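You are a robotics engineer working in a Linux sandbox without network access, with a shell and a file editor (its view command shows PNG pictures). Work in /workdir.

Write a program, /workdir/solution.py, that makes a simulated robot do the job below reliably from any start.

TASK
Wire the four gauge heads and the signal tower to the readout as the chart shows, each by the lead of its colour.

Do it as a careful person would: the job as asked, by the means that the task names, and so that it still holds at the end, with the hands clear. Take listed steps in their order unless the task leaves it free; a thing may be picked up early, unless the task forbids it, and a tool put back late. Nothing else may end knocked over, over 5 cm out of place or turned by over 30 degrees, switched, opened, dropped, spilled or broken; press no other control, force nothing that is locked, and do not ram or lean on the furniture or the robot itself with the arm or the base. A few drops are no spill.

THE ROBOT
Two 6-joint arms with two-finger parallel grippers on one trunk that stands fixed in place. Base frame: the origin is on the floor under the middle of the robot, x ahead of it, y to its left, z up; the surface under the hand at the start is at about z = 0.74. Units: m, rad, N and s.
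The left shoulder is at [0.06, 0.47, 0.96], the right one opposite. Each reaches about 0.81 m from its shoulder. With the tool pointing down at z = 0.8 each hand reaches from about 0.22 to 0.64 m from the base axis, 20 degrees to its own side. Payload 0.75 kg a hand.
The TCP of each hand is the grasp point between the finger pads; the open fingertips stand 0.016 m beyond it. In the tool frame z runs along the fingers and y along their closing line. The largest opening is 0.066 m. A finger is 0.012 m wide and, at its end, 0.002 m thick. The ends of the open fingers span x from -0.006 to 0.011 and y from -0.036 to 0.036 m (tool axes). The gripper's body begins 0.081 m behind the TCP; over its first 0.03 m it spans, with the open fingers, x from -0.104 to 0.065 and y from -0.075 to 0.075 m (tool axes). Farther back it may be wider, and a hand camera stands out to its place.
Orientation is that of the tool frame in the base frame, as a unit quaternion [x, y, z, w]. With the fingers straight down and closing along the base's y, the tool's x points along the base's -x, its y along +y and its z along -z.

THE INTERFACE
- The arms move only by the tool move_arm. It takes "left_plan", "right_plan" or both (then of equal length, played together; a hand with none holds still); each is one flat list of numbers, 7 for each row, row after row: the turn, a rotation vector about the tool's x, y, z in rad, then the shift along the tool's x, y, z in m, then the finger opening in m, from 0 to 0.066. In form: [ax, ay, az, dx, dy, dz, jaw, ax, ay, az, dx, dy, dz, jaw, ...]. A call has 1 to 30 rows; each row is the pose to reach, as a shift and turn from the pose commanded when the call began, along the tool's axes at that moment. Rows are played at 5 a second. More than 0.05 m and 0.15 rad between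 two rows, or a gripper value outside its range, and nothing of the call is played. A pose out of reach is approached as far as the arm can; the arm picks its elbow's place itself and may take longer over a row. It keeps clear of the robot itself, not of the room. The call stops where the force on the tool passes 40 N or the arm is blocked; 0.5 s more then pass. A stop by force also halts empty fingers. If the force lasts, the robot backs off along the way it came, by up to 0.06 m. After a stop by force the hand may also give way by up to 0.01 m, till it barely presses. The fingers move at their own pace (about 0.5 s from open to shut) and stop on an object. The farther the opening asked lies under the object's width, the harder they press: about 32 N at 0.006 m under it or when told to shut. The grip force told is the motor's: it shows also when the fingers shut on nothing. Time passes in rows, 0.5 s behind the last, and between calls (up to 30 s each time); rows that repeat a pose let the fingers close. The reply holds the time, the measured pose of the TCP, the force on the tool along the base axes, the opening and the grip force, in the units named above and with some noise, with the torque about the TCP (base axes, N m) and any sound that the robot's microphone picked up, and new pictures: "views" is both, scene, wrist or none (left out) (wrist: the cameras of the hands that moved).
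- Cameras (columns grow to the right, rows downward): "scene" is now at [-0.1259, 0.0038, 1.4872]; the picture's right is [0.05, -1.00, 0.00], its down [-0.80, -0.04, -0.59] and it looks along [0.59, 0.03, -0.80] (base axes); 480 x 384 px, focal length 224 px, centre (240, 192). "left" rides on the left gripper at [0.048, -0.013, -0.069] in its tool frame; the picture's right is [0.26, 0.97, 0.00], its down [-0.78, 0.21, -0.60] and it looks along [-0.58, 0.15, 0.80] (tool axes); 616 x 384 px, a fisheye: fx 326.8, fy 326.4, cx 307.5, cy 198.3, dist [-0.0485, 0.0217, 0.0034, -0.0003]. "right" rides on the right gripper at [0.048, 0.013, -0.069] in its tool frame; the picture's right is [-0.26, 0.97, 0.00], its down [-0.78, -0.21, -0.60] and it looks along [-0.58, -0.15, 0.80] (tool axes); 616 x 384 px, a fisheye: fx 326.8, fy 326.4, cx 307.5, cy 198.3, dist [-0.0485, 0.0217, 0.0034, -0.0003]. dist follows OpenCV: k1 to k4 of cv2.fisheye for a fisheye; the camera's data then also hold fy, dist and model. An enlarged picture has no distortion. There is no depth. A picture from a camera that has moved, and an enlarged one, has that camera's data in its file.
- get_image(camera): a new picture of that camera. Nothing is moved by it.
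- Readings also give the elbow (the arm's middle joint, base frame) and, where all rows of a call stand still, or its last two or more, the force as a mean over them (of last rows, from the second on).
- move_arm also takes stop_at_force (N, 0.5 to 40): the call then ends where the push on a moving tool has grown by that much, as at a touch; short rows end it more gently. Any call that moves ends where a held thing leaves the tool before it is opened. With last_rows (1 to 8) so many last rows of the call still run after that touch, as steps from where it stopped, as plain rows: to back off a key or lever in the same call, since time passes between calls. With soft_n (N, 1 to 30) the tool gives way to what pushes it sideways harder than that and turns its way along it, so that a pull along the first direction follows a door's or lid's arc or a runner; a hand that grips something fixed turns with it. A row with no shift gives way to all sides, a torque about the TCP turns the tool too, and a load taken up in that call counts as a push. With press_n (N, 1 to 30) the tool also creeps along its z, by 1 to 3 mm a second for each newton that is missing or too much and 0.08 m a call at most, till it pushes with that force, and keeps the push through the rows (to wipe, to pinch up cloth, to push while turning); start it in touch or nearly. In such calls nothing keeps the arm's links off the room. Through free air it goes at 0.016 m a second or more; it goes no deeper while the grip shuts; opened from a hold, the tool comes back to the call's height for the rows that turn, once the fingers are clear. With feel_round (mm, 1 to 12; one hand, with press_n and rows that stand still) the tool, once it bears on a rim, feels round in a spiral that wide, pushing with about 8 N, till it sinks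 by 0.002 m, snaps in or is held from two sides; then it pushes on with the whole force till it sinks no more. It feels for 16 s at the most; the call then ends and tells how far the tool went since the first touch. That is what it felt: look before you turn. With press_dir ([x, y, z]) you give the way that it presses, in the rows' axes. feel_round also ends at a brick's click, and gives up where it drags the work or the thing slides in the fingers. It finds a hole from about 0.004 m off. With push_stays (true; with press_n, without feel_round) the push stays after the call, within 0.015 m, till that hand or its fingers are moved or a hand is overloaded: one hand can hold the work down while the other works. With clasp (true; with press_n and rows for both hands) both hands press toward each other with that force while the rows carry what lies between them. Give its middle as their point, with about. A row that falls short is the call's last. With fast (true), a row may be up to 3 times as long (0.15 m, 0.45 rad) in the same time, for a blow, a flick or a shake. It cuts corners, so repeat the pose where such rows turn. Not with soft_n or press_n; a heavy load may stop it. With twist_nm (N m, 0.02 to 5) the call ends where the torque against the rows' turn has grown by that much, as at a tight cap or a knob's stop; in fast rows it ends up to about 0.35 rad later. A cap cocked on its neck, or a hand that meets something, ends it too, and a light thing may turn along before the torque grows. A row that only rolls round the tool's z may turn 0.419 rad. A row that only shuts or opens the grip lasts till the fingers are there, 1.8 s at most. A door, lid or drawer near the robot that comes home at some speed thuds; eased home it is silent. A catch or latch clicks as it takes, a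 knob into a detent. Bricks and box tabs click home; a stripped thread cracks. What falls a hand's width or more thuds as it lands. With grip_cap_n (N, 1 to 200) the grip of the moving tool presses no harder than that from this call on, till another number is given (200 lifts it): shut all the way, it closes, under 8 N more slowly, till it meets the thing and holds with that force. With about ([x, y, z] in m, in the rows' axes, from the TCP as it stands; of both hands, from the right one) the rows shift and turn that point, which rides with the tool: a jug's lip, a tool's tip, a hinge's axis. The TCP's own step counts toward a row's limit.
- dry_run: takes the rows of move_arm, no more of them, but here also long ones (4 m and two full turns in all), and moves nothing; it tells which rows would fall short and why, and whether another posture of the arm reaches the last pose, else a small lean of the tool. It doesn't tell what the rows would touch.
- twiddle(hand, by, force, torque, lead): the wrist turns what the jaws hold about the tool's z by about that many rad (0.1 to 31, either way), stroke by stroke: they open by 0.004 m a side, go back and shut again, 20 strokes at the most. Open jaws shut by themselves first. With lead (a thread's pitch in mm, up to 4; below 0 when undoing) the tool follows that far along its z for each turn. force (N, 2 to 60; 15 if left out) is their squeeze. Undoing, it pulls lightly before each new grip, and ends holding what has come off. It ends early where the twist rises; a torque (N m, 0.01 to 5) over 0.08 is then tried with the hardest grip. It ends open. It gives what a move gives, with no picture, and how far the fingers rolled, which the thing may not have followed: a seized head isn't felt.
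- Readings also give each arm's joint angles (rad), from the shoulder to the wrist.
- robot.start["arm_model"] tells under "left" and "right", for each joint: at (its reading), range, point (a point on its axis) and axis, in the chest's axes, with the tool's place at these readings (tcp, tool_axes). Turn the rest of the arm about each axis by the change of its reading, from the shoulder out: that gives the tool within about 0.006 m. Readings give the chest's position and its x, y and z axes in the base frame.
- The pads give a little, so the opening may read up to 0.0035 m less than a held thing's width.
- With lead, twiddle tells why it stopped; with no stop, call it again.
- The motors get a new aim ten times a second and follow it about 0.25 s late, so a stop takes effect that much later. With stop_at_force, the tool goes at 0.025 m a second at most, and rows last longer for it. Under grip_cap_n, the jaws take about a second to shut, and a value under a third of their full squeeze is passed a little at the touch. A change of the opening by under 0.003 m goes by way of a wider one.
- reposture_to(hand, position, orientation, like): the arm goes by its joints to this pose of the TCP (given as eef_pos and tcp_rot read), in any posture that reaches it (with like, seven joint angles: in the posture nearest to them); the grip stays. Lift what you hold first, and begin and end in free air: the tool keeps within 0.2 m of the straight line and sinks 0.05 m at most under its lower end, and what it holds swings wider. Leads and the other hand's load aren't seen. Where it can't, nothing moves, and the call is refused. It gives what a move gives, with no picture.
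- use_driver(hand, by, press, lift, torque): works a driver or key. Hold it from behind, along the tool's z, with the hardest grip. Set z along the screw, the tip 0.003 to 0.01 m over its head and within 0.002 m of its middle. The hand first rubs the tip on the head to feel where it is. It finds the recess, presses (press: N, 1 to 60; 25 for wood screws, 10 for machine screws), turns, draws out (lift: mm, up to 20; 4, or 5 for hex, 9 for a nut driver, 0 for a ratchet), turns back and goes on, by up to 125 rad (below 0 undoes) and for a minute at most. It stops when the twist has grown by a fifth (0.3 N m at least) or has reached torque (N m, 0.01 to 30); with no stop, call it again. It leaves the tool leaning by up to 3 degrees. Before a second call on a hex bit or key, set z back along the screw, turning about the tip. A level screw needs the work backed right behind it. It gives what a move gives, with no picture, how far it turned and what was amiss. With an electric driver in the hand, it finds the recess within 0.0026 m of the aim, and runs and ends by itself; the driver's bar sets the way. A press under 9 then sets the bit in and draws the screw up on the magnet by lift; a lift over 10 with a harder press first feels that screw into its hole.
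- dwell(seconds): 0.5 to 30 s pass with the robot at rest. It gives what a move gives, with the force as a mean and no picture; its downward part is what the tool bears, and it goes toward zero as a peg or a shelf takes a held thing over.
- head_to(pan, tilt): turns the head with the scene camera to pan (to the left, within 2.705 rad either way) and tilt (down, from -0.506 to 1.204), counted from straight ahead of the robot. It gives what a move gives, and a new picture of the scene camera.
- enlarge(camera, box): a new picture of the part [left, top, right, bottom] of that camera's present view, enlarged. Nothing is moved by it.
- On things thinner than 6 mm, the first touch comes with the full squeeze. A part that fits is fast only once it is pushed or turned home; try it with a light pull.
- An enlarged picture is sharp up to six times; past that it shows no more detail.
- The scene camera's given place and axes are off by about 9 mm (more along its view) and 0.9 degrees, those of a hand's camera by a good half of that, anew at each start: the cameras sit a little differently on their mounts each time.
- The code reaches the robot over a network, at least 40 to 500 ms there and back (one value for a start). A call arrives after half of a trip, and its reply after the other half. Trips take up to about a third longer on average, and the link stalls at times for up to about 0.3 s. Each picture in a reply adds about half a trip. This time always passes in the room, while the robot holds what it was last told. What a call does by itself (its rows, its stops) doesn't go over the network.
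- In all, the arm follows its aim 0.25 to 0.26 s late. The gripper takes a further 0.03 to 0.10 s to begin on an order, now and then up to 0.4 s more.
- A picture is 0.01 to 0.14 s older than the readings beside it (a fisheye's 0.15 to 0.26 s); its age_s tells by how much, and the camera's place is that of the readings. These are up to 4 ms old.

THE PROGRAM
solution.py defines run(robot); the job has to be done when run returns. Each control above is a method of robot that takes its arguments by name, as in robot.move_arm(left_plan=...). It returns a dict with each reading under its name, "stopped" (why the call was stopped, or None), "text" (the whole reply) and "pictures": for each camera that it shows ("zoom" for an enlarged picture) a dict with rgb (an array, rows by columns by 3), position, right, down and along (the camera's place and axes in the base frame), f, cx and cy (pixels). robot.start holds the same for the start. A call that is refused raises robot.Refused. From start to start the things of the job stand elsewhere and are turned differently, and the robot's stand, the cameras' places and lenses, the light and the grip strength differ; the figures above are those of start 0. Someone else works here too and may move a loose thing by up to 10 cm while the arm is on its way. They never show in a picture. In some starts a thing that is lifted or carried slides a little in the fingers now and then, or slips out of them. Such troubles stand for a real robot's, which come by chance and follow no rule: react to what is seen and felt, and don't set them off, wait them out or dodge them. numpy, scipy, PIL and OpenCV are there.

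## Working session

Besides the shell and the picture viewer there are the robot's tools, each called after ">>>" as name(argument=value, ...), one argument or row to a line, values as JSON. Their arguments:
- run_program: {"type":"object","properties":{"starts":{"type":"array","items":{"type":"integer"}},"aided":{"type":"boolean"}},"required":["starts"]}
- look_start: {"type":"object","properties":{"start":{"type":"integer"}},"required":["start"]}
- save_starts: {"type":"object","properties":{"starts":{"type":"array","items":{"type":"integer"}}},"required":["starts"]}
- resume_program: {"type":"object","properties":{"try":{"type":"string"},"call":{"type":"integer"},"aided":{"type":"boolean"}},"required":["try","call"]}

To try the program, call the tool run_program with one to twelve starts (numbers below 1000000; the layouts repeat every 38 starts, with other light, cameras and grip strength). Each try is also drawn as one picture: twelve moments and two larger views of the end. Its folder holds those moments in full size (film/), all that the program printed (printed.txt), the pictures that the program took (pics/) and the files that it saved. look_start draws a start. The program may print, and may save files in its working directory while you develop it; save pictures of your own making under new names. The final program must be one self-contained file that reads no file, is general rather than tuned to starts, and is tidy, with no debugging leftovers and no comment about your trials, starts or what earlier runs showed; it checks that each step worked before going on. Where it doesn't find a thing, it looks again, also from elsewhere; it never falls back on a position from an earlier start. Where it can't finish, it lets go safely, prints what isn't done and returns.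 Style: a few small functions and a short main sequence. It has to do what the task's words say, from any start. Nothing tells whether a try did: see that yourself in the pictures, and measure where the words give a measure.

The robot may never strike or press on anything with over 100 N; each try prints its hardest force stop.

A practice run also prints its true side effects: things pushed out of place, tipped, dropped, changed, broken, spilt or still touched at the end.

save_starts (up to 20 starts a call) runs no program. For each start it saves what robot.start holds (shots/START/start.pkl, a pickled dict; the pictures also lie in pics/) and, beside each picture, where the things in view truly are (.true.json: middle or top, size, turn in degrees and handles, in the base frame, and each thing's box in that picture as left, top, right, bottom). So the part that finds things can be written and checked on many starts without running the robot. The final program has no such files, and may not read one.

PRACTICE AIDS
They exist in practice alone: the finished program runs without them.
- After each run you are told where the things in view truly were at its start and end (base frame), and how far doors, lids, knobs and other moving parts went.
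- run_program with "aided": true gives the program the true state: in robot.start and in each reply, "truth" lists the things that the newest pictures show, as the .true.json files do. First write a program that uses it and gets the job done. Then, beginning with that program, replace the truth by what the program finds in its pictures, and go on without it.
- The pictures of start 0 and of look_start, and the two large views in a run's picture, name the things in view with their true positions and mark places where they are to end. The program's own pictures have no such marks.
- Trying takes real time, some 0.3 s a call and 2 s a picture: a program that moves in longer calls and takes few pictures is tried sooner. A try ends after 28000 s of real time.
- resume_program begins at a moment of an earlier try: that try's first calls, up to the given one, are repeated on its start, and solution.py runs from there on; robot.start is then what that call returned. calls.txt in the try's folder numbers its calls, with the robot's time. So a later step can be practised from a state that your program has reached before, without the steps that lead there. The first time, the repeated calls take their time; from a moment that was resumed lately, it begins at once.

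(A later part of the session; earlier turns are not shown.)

View /workdir/tmp/m.png

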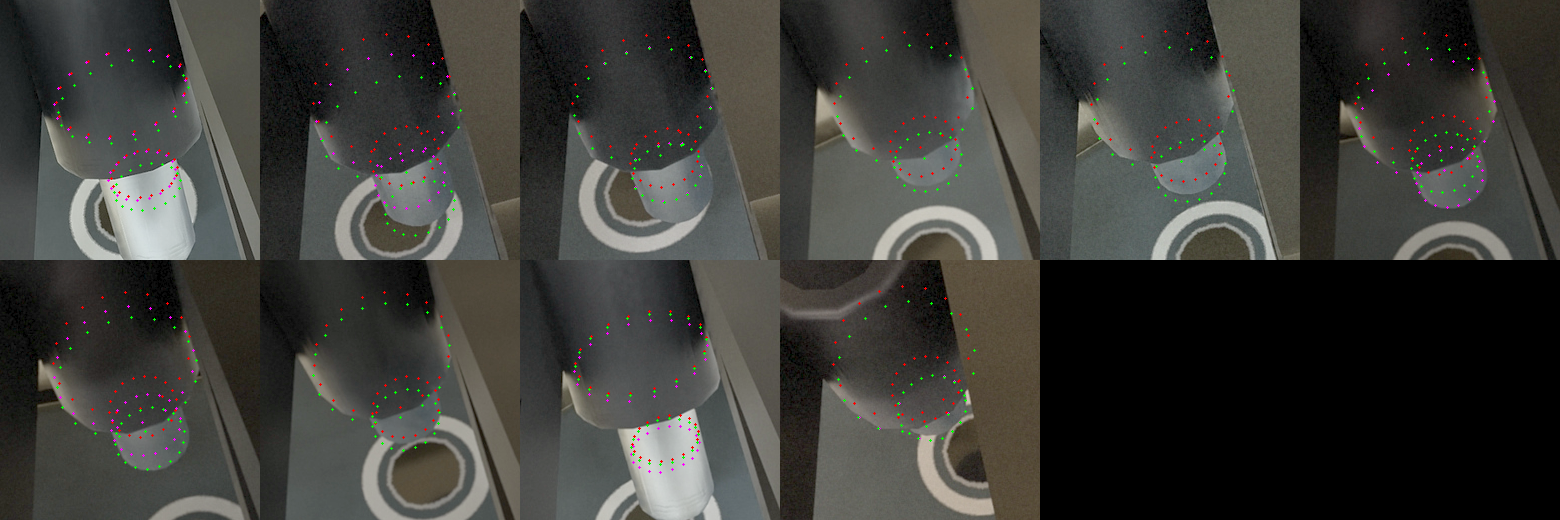

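```bash
cd /workdir && ls src runs | tail -50 && wc src/*.py && cat src/a_geometry.py src/b_vision.py
```

```text
027_start14
027_start21
027_start22
027_start25
027_start26
027_start27
027_start8
028_start11
028_start18
028_start19
028_start21
028_start26
028_start8
029_start28
029_start29
029_start30
029_start31
029_start32
029_start33
029_start34
029_start35
029_start36
029_start37
029_start46
029_start64
030_start32
030_start35
031_start102
031_start41
031_start48
031_start54
031_start57
031_start58
031_start59
031_start60
031_start62
031_start70
031_start72
031_start84

src:
a_geometry.py
b_vision.py
c_arm.py
d_calibration.py
e_bench.py
f_plan.py
g_job.py
h_room.py
i_main.py
  117   568  4256 src/a_geometry.py
  450  2829 23051 src/b_vision.py
  174  1000  9226 src/c_arm.py
   89   614  4911 src/d_calibration.py
  245  1475 13020 src/e_bench.py
  233  1505 11686 src/f_plan.py
  225  1176  9536 src/g_job.py
  193  1262  9147 src/h_room.py
   47   173  1558 src/i_main.py
 1773 10602 86391 total
"""Wires the gauge heads and the signal tower to the readout as the chart shows.

Poses are 4x4 matrices in the base frame. A socket's frame lies in its mouth, x pointing
inward. A plug's frame lies in its front face, x along the pin, so the two coincide once the
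plug is home. A hand's frame lies between the fingertips, x away from its camera, z up the fingers.
"""
import itertools
import random
import re
from collections.abc import Callable
from contextlib import suppress
from dataclasses import dataclass
from functools import cache

import cv2
import numpy as np
from scipy.optimize import least_squares, linear_sum_assignment
from scipy.spatial.transform import Rotation

TABLE_Z = 0.74
SOCKET_Z = TABLE_Z + 0.03
PIN, BODY, BOOT, CABLE = 0.013, 0.028, 0.010, 0.45
PLUG_RADIUS, PORT_PITCH = 0.00735, 0.046
PORT_RING = ((0.0091, -1),)                # (radius, +1 if lighter inside) on the readout
HEAD_RING = ((0.0086, 1), (0.0064, -1))    # the same on a gauge head or the tower
HUES = {"red": 0, "yellow": 48, "green": 135, "blue": 218}
COLOURS = (*HUES, "black")
BLANK = (0, 255, 255)                      # a colour that nothing on the bench has

# Shapes are boxes, each (low corner, high corner) in the frame of the socket.
READOUT_SHAPE = ((0, -0.125, -0.03), (0.12, 0.125, 0.09))
PLUG_SHAPE = ((-0.05, -0.008, -0.008), (0, 0.008, 0.008))
LEAD_SHAPE = ((-0.08, -0.004, -0.03), (0, 0.004, 0.004))
LOW_HEAD = [((0, -0.044, -0.03), (0.089, 0.044, 0.04)), ((0.02, -0.04, 0), (0.07, 0.04, 0.064)),
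            ((0.037, -0.008, 0), (0.053, 0.008, 0.085))]
TALL_HEAD = LOW_HEAD[:2] + [((0.022, -0.021, 0), (0.088, 0.021, 0.118))]
HEAD_MIDDLE = (0.045, 0, 0)
TOWER = [((0, -0.029, -0.03), (0.089, 0.029, 0.04)), ((0.027, -0.018, 0), (0.063, 0.018, 0.118))]


class Setback(Exception):
    """A step did not work; the job goes on from a fresh look."""


# ---------------------------------------------------------------- geometry

def frame(turn=(0, 0, 0), place=(0, 0, 0)):
    result = np.eye(4)
    result[:3, :3] = cv2.Rodrigues(np.asarray(turn, float))[0]
    result[:3, 3] = place
    return result


def pose(x=0.0, y=0.0, z=0.0, yaw=0.0, roll=0.0, tilt=0.0):
    """Angles in degrees; a positive tilt raises the x axis."""
    turn = Rotation.from_euler("ZXY", [yaw, roll, -tilt], degrees=True)
    return frame(turn.as_rotvec(), (x, y, z))


def turn_of(matrix):
    return Rotation.from_matrix(matrix[:3, :3]).as_rotvec()


def yaw_of(matrix):
    return np.degrees(np.arctan2(matrix[1, 0], matrix[0, 0]))


def apply(matrix, points):
    return np.asarray(points) @ matrix[:3, :3].T + matrix[:3, 3]


def distance(a, b):
    return np.linalg.norm(a[:3, 3] - b[:3, 3])


def unit(vectors):
    return vectors / (np.linalg.norm(vectors, axis=-1, keepdims=True) + 1e-12)


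def lattice(xs, ys, zs=(0.0,)):
    return np.array(list(itertools.product(xs, ys, zs)), float)


def circles(*sections):
    """Points on circles about the x axis, each given as (x, radius)."""
    angles = np.linspace(0, 2 * np.pi, 72, endpoint=False)
    return np.vstack([np.stack([np.full(72, x), r * np.cos(angles), r * np.sin(angles)], 1)
                      for x, r in sections])


def levelled(matrix):
    return pose(*matrix[:3, 3], yaw_of(matrix))


def middle_of(plug):
    return apply(plug, (-BODY / 2, 0, 0))


def between(start, end, step):
    """Evenly spaced poses after start, up to end."""
    turn, shift = turn_of(inverse(start) @ end), (inverse(start) @ end)[:3, 3]
    count = int(max(np.linalg.norm(shift) / step, np.linalg.norm(turn) / 0.14)) + 1
    return [start @ frame(turn * k / count, shift * k / count) for k in range(1, count + 1)]


def clearance(points, boxes):
    """The least distance from points to boxes, each (pose, low corner, high corner); below 0 inside."""
    least, columns = np.inf, np.reshape(points, (-1, 3)).T.copy()
    for at, low, high in boxes:
        local = at[:3, :3].T @ (columns - at[:3, 3:])
        beyond = np.maximum(np.reshape(low, (3, 1)) - local, local - np.reshape(high, (3, 1)))
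        gaps = np.linalg.norm(np.maximum(beyond, 0), axis=0) + np.minimum(beyond.max(0), 0)
        least = np.minimum(least, gaps.reshape(np.shape(points)[:-1]).min(-1))
    return least


inverse = np.linalg.inv


# ---------------------------------------------------------------- pictures

def given_pose(picture):
    result = frame(place=picture["position"])
    axes = np.array([picture["right"], picture["down"], picture["along"]]).T
    result[:3, :3] = Rotation.from_matrix(axes).as_matrix()
    return result


class View:
    """A picture with its lens and the pose of its camera."""

    def __init__(self, picture, camera):
        self.rgb = np.asarray(picture["rgb"], np.float32)
        self.camera = camera
        self.focal = np.array([picture["f"], picture.get("fy", picture["f"])])
        self.centre = np.array([picture["cx"], picture["cy"]]) - 0.5
        self.fisheye = picture["dist"] if picture.get("model") == "fisheye" else None

    def stretch(self, angle):
        return np.polyval([*self.fisheye[::-1], 1], angle ** 2)

    def project(self, points):
        local = apply(inverse(self.camera), points)
        across, depth = local[..., :2], local[..., 2:]
        if self.fisheye is None:
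            return self.centre + self.focal * across / np.maximum(depth, 1e-3)
        angle = np.arctan2(np.linalg.norm(across, axis=-1, keepdims=True), depth)
        return self.centre + self.focal * unit(across) * angle * self.stretch(angle)

    def rays(self, pixels):
        """Unit directions in the camera's frame."""
        flat = (np.asarray(pixels) - self.centre) / self.focal
        radius = np.linalg.norm(flat, axis=-1, keepdims=True)
        angle = np.arctan(radius)
        if self.fisheye is not None:
            for _ in range(8):
                angle = radius / self.stretch(angle)
        return np.concatenate([unit(flat) * np.sin(angle), np.cos(angle)], -1)

    def on_level(self, pixel, z):
        ray = self.camera[:3, :3] @ self.rays(pixel)
        return self.camera[:3, 3] + ray * (z - self.camera[2, 3]) / min(ray[2], -1e-3)

    def plane(self, corner, right, down, size):
        """The picture as it lies on a plane; right and down are the steps of one pixel."""
        columns, rows = np.meshgrid(np.arange(size[0]), np.arange(size[1]))
        points = corner + columns[..., None] * np.array(right) + rows[..., None] * np.array(down)
        return cv2.remap(self.rgb, self.project(points).astype(np.float32), None, cv2.INTER_LINEAR)


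def sample(image, pixels):
    return cv2.remap(image, pixels.astype(np.float32), None, cv2.INTER_LINEAR,
                     borderMode=cv2.BORDER_REPLICATE)


def blur(image, sigma):
    return cv2.GaussianBlur(image.astype(np.float32), (0, 0), sigma)


def ramp(values, zero, one):
    return np.clip((values - zero) / (one - zero), 0, 1).astype(np.float32)


def morph(mask, operation, size):
    kernel = cv2.getStructuringElement(cv2.MORPH_ELLIPSE, (size, size))
    return cv2.morphologyEx(mask.astype(np.uint8), operation, kernel) > 0


def blobs(mask):
    """The label image, and (label, left, top, width, height, area) of each connected part."""
    count, labels, stats, _ = cv2.connectedComponentsWithStats(mask.astype(np.uint8))
    return labels, [(k, *stats[k]) for k in range(1, count)]


def likeness(rgb, colour):
    """From 0 to 1: how much each pixel looks like a lead of that colour."""
    hue, saturation, value = cv2.split(cv2.cvtColor(rgb, cv2.COLOR_RGB2HSV))
    strength = saturation * value / (value + 6)
    if colour == "black":
        return ramp(value / (np.percentile(value[::4, ::4], 93) + 1), 0.62, 0.2) * ramp(strength, 0.5, 0.33)
    off = np.abs((hue - HUES[colour] + 180) % 360 - 180)
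    floor = 0.45 if colour == "yellow" else 0.33
    return ramp(strength, floor, floor + 0.28) * ramp(off, 32, 22)


# ---------------------------------------------------------------- fitting shapes to edges

def outline(view, at, corners, count=72):
    """Points round the silhouette of a convex shape, and their outward normals in the picture."""
    pixels = view.project(apply(at, corners))
    ring = cv2.convexHull(pixels.astype(np.float32), returnPoints=False).ravel()
    ring = np.append(ring, ring[0])
    walked = np.r_[0, np.cumsum(np.linalg.norm(np.diff(pixels[ring], axis=0), axis=1))]
    stops = np.linspace(0, walked[-1], count, endpoint=False)
    points = np.stack([np.interp(stops, walked, corners[ring, k]) for k in range(3)], 1)
    pixels = view.project(apply(at, points))
    normals = unit((np.roll(pixels, -1, 0) - np.roll(pixels, 1, 0))[:, ::-1] * (1, -1))
    return points, normals * np.sign(np.sum(normals * (pixels - pixels.mean(0))))


def fall_across(field, pixels, steps):
    """By how much a field falls across each pixel; for a field of colours, any change counts."""
    fall = sample(field, pixels - steps) - sample(field, pixels + steps)
    return fall if field.ndim == 2 else np.linalg.norm(fall, axis=-1)


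def search_shape(view, parts, guess, spread, scale):
    """The change of pose, in units of spread, that gives the most contrast across the outlines."""
    rng = np.random.default_rng(0)
    edges = [(*outline(view, guess, corners, 36), blur(field, max(0.6, 0.0005 * scale)))
             for corners, field in parts]
    best = np.zeros((1, 6))
    for width, count in ((1.2, 4000), (0.35, 1500), (0.12, 1000)):
        tries = best[np.arange(count) % len(best)] + rng.normal(0, width, (count, 6))
        tries[:len(best)] = best
        tries *= spread > 0
        turns = Rotation.from_rotvec(tries[:, :3] * spread[:3]).as_matrix()
        score = -0.003 * np.sum(tries ** 2, 1)
        for points, normals, field in edges:
            moved = points @ turns.transpose(0, 2, 1) + (tries[:, 3:] * spread[3:])[:, None]
            contrast = fall_across(field, view.project(apply(guess, moved)), normals * max(1.2, 0.001 * scale))
            score += np.clip(contrast, -0.1, 0.6).mean(1) / len(edges)
        best = tries[np.argsort(-score)[:20]]
    return best[0]


def nearest_edges(field, pixels, normals, reach):
    """How far along each normal the field falls most steeply, and by how much it falls there."""
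    steps = np.linspace(-reach, reach, 41)
    fall = fall_across(field, pixels[:, None] + normals[:, None] * steps[:, None], normals[:, None])
    peak = np.argmax(np.sqrt(np.maximum(fall, 0)) * (1 - 0.3 * (steps / reach) ** 2), 1)
    for _ in range(4):
        near = np.clip(peak[:, None] + (-1, 0, 1), 0, 40)
        peak = np.clip(peak + np.argmax(np.take_along_axis(fall, near, 1), 1) - 1, 0, 40)
    return steps[peak], fall[np.arange(len(peak)), peak] * (peak % 40 > 0)


def fit_shape(view, parts, guess, spread):
    """Fits convex parts, each (corners, field that is high inside it), near a guessed pose.

    spread holds the doubt about the guess: three turns and three shifts in its own axes.
    Returns the pose and the share of the outline that lies on an edge.
    """
    spread = np.array(spread, float)
    scale = view.focal[0] / distance(view.camera, guess)
    tolerance = max(0.5, 0.00022 * scale)

    def placed(change):
        return guess @ frame(*np.split(change * spread, 2))

    change = search_shape(view, parts, guess, spread, scale)
    fields = [blur(field, max(0.5, 0.00008 * scale)) for _, field in parts]
    for reach in (0.0014, 0.001, 0.001, 0.0007, 0.0007, 0.0006, 0.0006):
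        normal, pull, found = np.eye(6), -change, []
        for (corners, _), field in zip(parts, fields):
            points, normals = outline(view, placed(change), corners)
            pixels = view.project(apply(placed(change), points))
            miss, fall = nearest_edges(field, pixels, normals, max(2.0, reach * scale))
            nudged = [view.project(apply(placed(change + d), points)) for d in np.eye(6) * 1e-3]
            slopes = np.sum((np.array(nudged) - pixels) * normals, 2) * 1e3
            weight = np.clip(fall / 0.08 - 0.4, 0, 1) / (1 + (miss / tolerance) ** 2)
            weighted = slopes * weight / tolerance ** 2
            normal, pull = normal + weighted @ slopes.T, pull + weighted @ miss
            found.append((fall > 0.05) & (np.abs(miss) < 1.6 * tolerance))
        change = change + np.linalg.solve(normal, pull)
    return placed(change), np.mean(found)


def fit_ring(view, ring, guess, spread):
    grey = view.rgb.mean(2)
    around = sample(grey, view.project(apply(guess, circles((0, 0.004), (0, 0.008), (0, 0.012))))[None])
    grey = grey / (np.percentile(around, 95) + 5)
    return fit_shape(view, [(circles((0, r)), sign * grey) for r, sign in ring], guess, spread)


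def fit_plug(view, colour, guess, spread):
    bevel = 0.0007
    body = circles((0, PLUG_RADIUS - bevel), (-bevel, PLUG_RADIUS),
                   (bevel - BODY, PLUG_RADIUS), (-BODY, PLUG_RADIUS - bevel))
    boot = circles((-BODY, 0.0051), (-BODY - BOOT, 0.0032))
    dark = -0.6 * np.log(view.rgb.max(2) + 12)
    field = dark if colour == "black" else likeness(view.rgb, colour)
    return fit_shape(view, [(body, field), (boot, dark)], guess, spread)


def caught_on(view, colour, at):
    """Where along a held plug another lead lies on it, or None."""
    sections = ((-BODY - BOOT, -BODY - 0.002, 0.004), (-BODY, 0, PLUG_RADIUS), (0, PIN - 0.001, 0.004))
    points = np.vstack([lattice(np.arange(rear, front, 0.0005), radius * np.linspace(-0.5, 0.5, 5), (0.85 * radius,))
                        for rear, front, radius in sections])
    rgb, x = sample(view.rgb, view.project(apply(at, points))[None]), points[:, 0]
    foreign = np.max([likeness(rgb, other)[0] for other in HUES if other != colour], 0)
    if colour != "black" and (inverse(at) @ view.camera)[0, 3] < -BODY:
        dark = rgb[0].max(1) < 1.6 * np.percentile(rgb[0, x < -BODY].max(1), 35) + 6
        foreign += 0.6 * (dark & (x > -BODY) & (likeness(rgb, colour)[0] < 0.2))
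    return np.average(x, weights=foreign) if foreign.mean() > 0.03 else None


# ---------------------------------------------------------------- sockets, labels and the chart

@dataclass(eq=False)
class Socket:
    at: np.ndarray
    ring: tuple
    label: np.ndarray
    shape: list
    colour: str = ""
    done: bool = False
    lost: bool = False             # it may have moved since it was last seen
    word: np.ndarray = None        # its name on the chart
    origin: np.ndarray = None      # where it stood at first
    patience: int = 7              # how many more times it may be moved

    def named_in(self, label):
        return 0.5 if self.word is None else word_match(self.word, label)


def ring_marks(view):
    """(kind of ring, middle pixel, long diameter) of all that is shaped like a socket's ring."""
    grey = blur(view.rgb.mean(2), 0.5)
    ground = cv2.medianBlur(np.clip(grey, 0, 255).astype(np.uint8), 61) + 2.0
    ratio = cv2.resize(grey / ground, None, fx=2, fy=2, interpolation=cv2.INTER_CUBIC)
    masks = [(HEAD_RING, ratio > level) for level in (1.5, 1.25, 1.8, 1.05, 0.85)]
    masks += [(PORT_RING, ratio < level) for level in (0.7, 0.55, 0.85)]
    marks = []
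    for ring, mask in masks:
        contours, links = cv2.findContours(mask.astype(np.uint8), cv2.RETR_CCOMP, cv2.CHAIN_APPROX_NONE)
        for k, contour in enumerate(contours):
            if links[0, k, 3] >= 0 or not 45 < len(contour) < 400:
                continue
            middle, (short, long), angle = cv2.fitEllipse(contour)
            local = (contour[:, 0] - middle) @ frame((0, 0, np.radians(angle)))[:2, :2]
            if not short > 0.3 * long or np.std(np.linalg.norm(2 * local / (short, long), axis=1)) > 0.05:
                continue
            pixel = np.array(middle) / 2 - 0.25
            if all(np.linalg.norm(pixel - other) > 5 or long / 2 > 1.2 * size for _, other, size in marks):
                marks.append((ring, pixel, long / 2))
    return marks


def word_image(ink):
    """The letters in a patch of ink, levelled and scaled to one size; None if there are none."""
    ink = np.clip(ink / (np.percentile(ink, 99) + 1e-6), 0, 1).astype(np.float32)
    labels, parts = blobs(ink > 0.5)
    letters = np.isin(labels, [k for k, x, y, w, h, area in parts
                               if h >= 12 and area > 0.2 * w * h and min(x, y) > 0
                               and x + w < ink.shape[1] and y + h < ink.shape[0]])
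    rows, columns = np.nonzero(letters)
    if len(rows) < 430:
        return None
    slope = min(np.linspace(-0.3, 0.3, 61),
                key=lambda s: np.ptp(np.percentile(rows - s * columns, (3, 97))))
    top, bottom = np.percentile(rows - slope * columns, (2, 98))
    left, right = np.percentile(columns, (0.3, 99.7))
    x, y = np.meshgrid(left + (right - left) * np.linspace(-0.03, 1.03, 120),
                       top + (bottom - top) * np.linspace(-0.1, 1.1, 24))
    return blur(sample(ink, np.dstack([x, y + slope * x])), 1.0)


def word_match(word, label):
    """How well a word of the chart fits into a label, at the place, width and slope that suit it best."""
    fits = []
    for slope in np.linspace(-0.15, 0.15, 7):
        shear = np.array([[1, 0, 0], [slope, 1, -slope * label.shape[1] / 2]])
        level = cv2.warpAffine(label, shear, label.shape[::-1], flags=cv2.WARP_INVERSE_MAP | cv2.INTER_LINEAR)
        for width in np.geomspace(58, min(label.shape[1], 160), 25).astype(int):
            scores = cv2.matchTemplate(level, cv2.resize(word, (width, len(word))), cv2.TM_CCOEFF_NORMED)
            _, score, _, (left, top) = cv2.minMaxLoc(scores)
            fits.append((score, shear @ [[width / word.shape[1], 0, left], [0, 1, top], [0, 0, 1]]))
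    score, warp = max(fits, key=lambda fit: fit[0])
    with suppress(cv2.error):
        if score > 0.65:
            score = cv2.findTransformECC(word, label, warp.astype(np.float32), cv2.MOTION_AFFINE,
                                         (cv2.TERM_CRITERIA_COUNT, 15, 0), None, 1)[0]
    return score


def read_label(view, at, ring):
    """The lettering above a socket, as seen from straight ahead."""
    half, step = (0.025 if ring is PORT_RING else 0.05), 0.0005
    grey = view.plane(apply(at, (0, half, 0.036)), -step * at[:3, 1], (0, 0, -step),
                      (int(2 * half / step), 58)).mean(2)
    operation = cv2.MORPH_BLACKHAT if ring is PORT_RING else cv2.MORPH_TOPHAT
    return blur(cv2.morphologyEx(grey, operation, np.ones((13, 13), np.uint8)), 1.0)


def shape_behind(view, at):
    """The shape of a socket's device, by what stands on its housing: a lamp, a black probe or neither."""
    lamp, probe, housing = (sample(view.rgb, view.project(apply(at, points))[None]) for points in (
        lattice((0.045,), (-0.008, 0, 0.008), np.linspace(0.06, 0.11, 8)),
        lattice((0.04,), np.linspace(-0.006, 0.006, 13), (0.09, 0.094, 0.098)),
        lattice((0.005, 0.01), (-0.025, -0.02, 0.02, 0.025), (0.04,))))
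    if sum(likeness(lamp, colour).mean() for colour in ("red", "green")) > 0.5:
        return TOWER
    return TALL_HEAD if np.percentile(probe.max(2), 15) < 0.52 * np.median(housing.max(2)) else LOW_HEAD


def find_sockets(view):
    """The empty sockets that show clearly, from left to right."""
    fits, sockets = [], []
    for ring, pixel, diameter in ring_marks(view):
        place = view.on_level(pixel, SOCKET_Z)
        size = diameter / view.focal[0] * np.linalg.norm(place - view.camera[:3, 3])
        if 0.014 < size < 0.025 and 0.3 < place[0] < 0.8 and abs(place[1]) < 0.7:
            fits += [(*fit_ring(view, ring, pose(*place, yaw), (0, 0, 0.25, 0.001, 0.001, 0)), ring)
                     for yaw in (-20, 20)]
    for at, found, ring in sorted(fits, key=lambda fit: -fit[1]):
        hole = sample(view.rgb, view.project(apply(at, circles((0, 0.003))))[None])
        if (found > 0.72 and abs(yaw_of(at)) < 80 and all(distance(at, other.at) > 0.02 for other in sockets)
                and (hole.mean() < 60 or all(likeness(hole, colour).mean() < 0.5 for colour in HUES))):
            sockets.append(Socket(at, ring, read_label(view, at, ring), shape_behind(view, at)))
    return sorted(sockets, key=lambda socket: -socket.at[1, 3])


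def see_seated(view, head):
    """Whether a head shows with its plug in; follows it if its lead has pulled it round."""
    for yaw in sorted(range(-70, 71, 10), key=abs):
        guess = head.at @ pose(*HEAD_MIDDLE, yaw) @ inverse(pose(*HEAD_MIDDLE))
        at, found = fit_plug(view, head.colour, guess, (0, 0, 0.1, 0.005, 0.005, 0))
        if found > 0.38 and head.named_in(read_label(view, at, head.ring)) > 0.75:
            head.at = at if distance(at, head.at) > 0.008 else head.at
            return True
    return False


def facing(left, right):
    """The pose midway between two sockets of one face."""
    (x, y, _), middle = (left.at - right.at)[:3, 3], (left.at + right.at)[:3, 3] / 2
    return left.at if left is right else pose(*middle, np.degrees(np.arctan2(-x, y)))


def find_ports(view, sockets):
    """The readout's row of sockets, filled in where a lead covers a part of a ring."""
    rings = [socket for socket in sockets if socket.ring is PORT_RING]
    pairs = [(a, b) for a, b in zip(rings, rings[1:]) if abs(distance(a.at, b.at) - PORT_PITCH) < 0.006]
    if not pairs:
        return []
    left, right = pairs[len(pairs) // 2]
    fits = [fit_ring(view, PORT_RING, facing(left, right) @ pose(y=-k * distance(left.at, right.at)),
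                     (0, 0, 0.02, 0.002, 0.002, 0)) for k in np.arange(-3.5, 4)]
    row = max((fits[k:k + len(COLOURS)] for k in range(4)), key=lambda row: sum(found for _, found in row))
    return [Socket(at, PORT_RING, read_label(view, at, PORT_RING), [READOUT_SHAPE])
            for at, found in row if found > 0.5]


def chart_word(grey, end, length, span):
    """The word beside one end of a drawn lead; span is how far it may reach, in lead lengths."""
    x, y = np.meshgrid(np.arange(*sorted((0, span)), 0.004), np.arange(-0.16, 0.12, 0.004))
    patch = blur(sample(grey, end + x[..., None] * length + y[..., None] * (0, length[0])), 1.2)
    ink = cv2.morphologyEx(patch, cv2.MORPH_BLACKHAT, np.ones((21, 21), np.uint8))
    for line in ((1, 41), (41, 1)):
        ink -= cv2.morphologyEx(ink, cv2.MORPH_OPEN, np.ones(line, np.uint8))
    return word_image(cv2.morphologyEx(ink, cv2.MORPH_OPEN, np.ones((3, 3), np.uint8)))


def read_chart(view, readout):
    """For each colour whose row shows: the words at the two ends of its drawn lead."""
    step = 0.0008
    rgb = view.plane(apply(readout, (0.2, 0.4, 0.36)), -step * readout[:3, 1], (0, 0, -step), (1000, 500))
    grey, rows = rgb.mean(2), {}
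    for colour in COLOURS:
        mask = morph(likeness(rgb, colour) > 0.5, cv2.MORPH_OPEN, 3)
        labels, parts = blobs(mask)
        for k, _, _, width, height, area in parts:
            if not (100 < width < 280 and height < 0.45 * width and area < 0.08 * width ** 2):
                continue
            knobs, ends = blobs(morph(labels == k, cv2.MORPH_OPEN, 11))
            ends = sorted(tuple(np.argwhere(knobs == end[0]).mean(0)[::-1]) for end in ends)
            if len(ends) != 2 or ends[1][0] - ends[0][0] < 0.7 * width:
                continue
            middle, length = np.mean(ends, 0), 1.15 * np.subtract(ends[1], ends[0])
            words = (chart_word(grey, middle - length / 2, length, -0.85),
                     chart_word(grey, middle + length / 2, length, 0.47))
            if all(word is not None for word in words):
                rows[colour] = words
    return rows


# ---------------------------------------------------------------- leads on the bench

class TopView:
    """Where each colour of lead shows on the bench, from above, at a pixel a millimetre."""

    CORNER = np.array([0.1, -0.7, TABLE_Z + PLUG_RADIUS])

    def __init__(self, view, boxes):
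        rgb = view.plane(self.CORNER, (0.001, 0, 0), (0, 0.001, 0), (700, 1400))
        hidden = np.zeros(rgb.shape[:2], np.uint8)
        eye = view.camera[:3, 3]
        for at, low, high in boxes:
            rays = apply(at, lattice(*zip(low, high))) - eye
            shadow = eye + rays * (self.CORNER[2] - eye[2]) / np.minimum(rays[:, 2:], -0.01)
            cv2.fillConvexPoly(hidden, cv2.convexHull(self.pixels(shadow).astype(np.int32)), 1)
        middle = rgb[350:1050:4, 120:380:4].reshape(-1, 3)
        wood = np.median(middle[middle[:, 0] >= 0.6 * np.percentile(middle[:, 0], 97)], 0) + 1
        red, green, blue = cv2.split((blur(rgb, 0.8) + 2) / wood)
        self.bare = ramp(np.abs(np.log(blue / red)), 0.2, 0.1) * ramp(green, 0.2, 0.3)
        labels, parts = blobs(morph(morph(self.bare > 0.5, cv2.MORPH_OPEN, 5), cv2.MORPH_CLOSE, 9))
        self.inland = morph(np.isin(labels, [part[0] for part in parts if part[5] > 9000]), cv2.MORPH_CLOSE, 51)
        self.maps = {colour: likeness(rgb, colour) for colour in HUES}
        plain, light = (1 - np.max(list(self.maps.values()), 0)) * (hidden == 0), np.max([red, green, blue], 0)
        thin = light / cv2.morphologyEx(np.minimum(light, 1.1), cv2.MORPH_CLOSE, np.ones((9, 9)))
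        grey, lines = (1 - self.bare) * plain, ramp(thin, 0.7, 0.5) * cv2.erode(plain, np.ones((7, 7)))
        self.maps["black"] = np.maximum(grey * ramp(green, 0.65, 0.5), lines)
        self.metal = grey * ramp(green, 0.45, 0.6)
        self.clutter = np.max(list(self.maps.values()), 0)

    def pixels(self, points):
        return (points[..., :2] - self.CORNER[:2]) * 1000

    def mean(self, image, at, points):
        return float(sample(image, self.pixels(apply(at, points))[None]).mean())

    def plug_scores(self, colour, middles, yaw):
        own, turn = self.maps[colour], pose(yaw=yaw)[:2, :2]
        pattern = ((own, 1.0, range(-12, 13, 4), (-6, -3, 3, 6)),
                   (own, -0.5, range(-12, 13, 6), (-11, 11)),
                   (own, -0.3, (-21, -18, 18, 21), (-8, 8)),
                   (own, -0.4, (19, 22, 25), (-1, 1)),
                   (self.bare, 0.5, range(-24, 25, 12), (-13, 13)),
                   (self.metal, 0.3, (17, 20, 23), (-1, 1)),
                   (self.maps["black"], 0.3, (-22, -20, -18), (-2, 0, 2)),
                   (own, 0.2, (-34, -31, -28), (0,)))
        return sum(weight * sample(image, middles[:, None] + lattice(xs, ys)[:, :2] @ turn.T).mean(1)
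                   for image, weight, xs, ys in pattern)

    def plugs(self, colour, least):
        """Poses of the plugs of one colour that score at least that much, the clearest first."""
        thick = morph(morph(self.maps[colour] > 0.4, cv2.MORPH_CLOSE, 7), cv2.MORPH_OPEN, 7)
        middles = np.argwhere(thick & (self.inland | (colour != "black")))[:30000, ::-1]
        if not len(middles):
            return []
        yaws = np.arange(-180, 180, 5)
        scores = np.array([self.plug_scores(colour, middles, yaw) for yaw in yaws])
        found = []
        while scores.max() > least:
            turn, k = np.unravel_index(scores.argmax(), scores.shape)
            found.append(pose(*(self.CORNER + (*middles[k] / 1000, 0)), yaws[turn]) @ pose(BODY / 2))
            scores[:, np.linalg.norm(middles - middles[k], axis=1) < 14] = 0
        return found


@dataclass(eq=False)
class Plug:
    at: np.ndarray
    colour: str
    top: TopView
```

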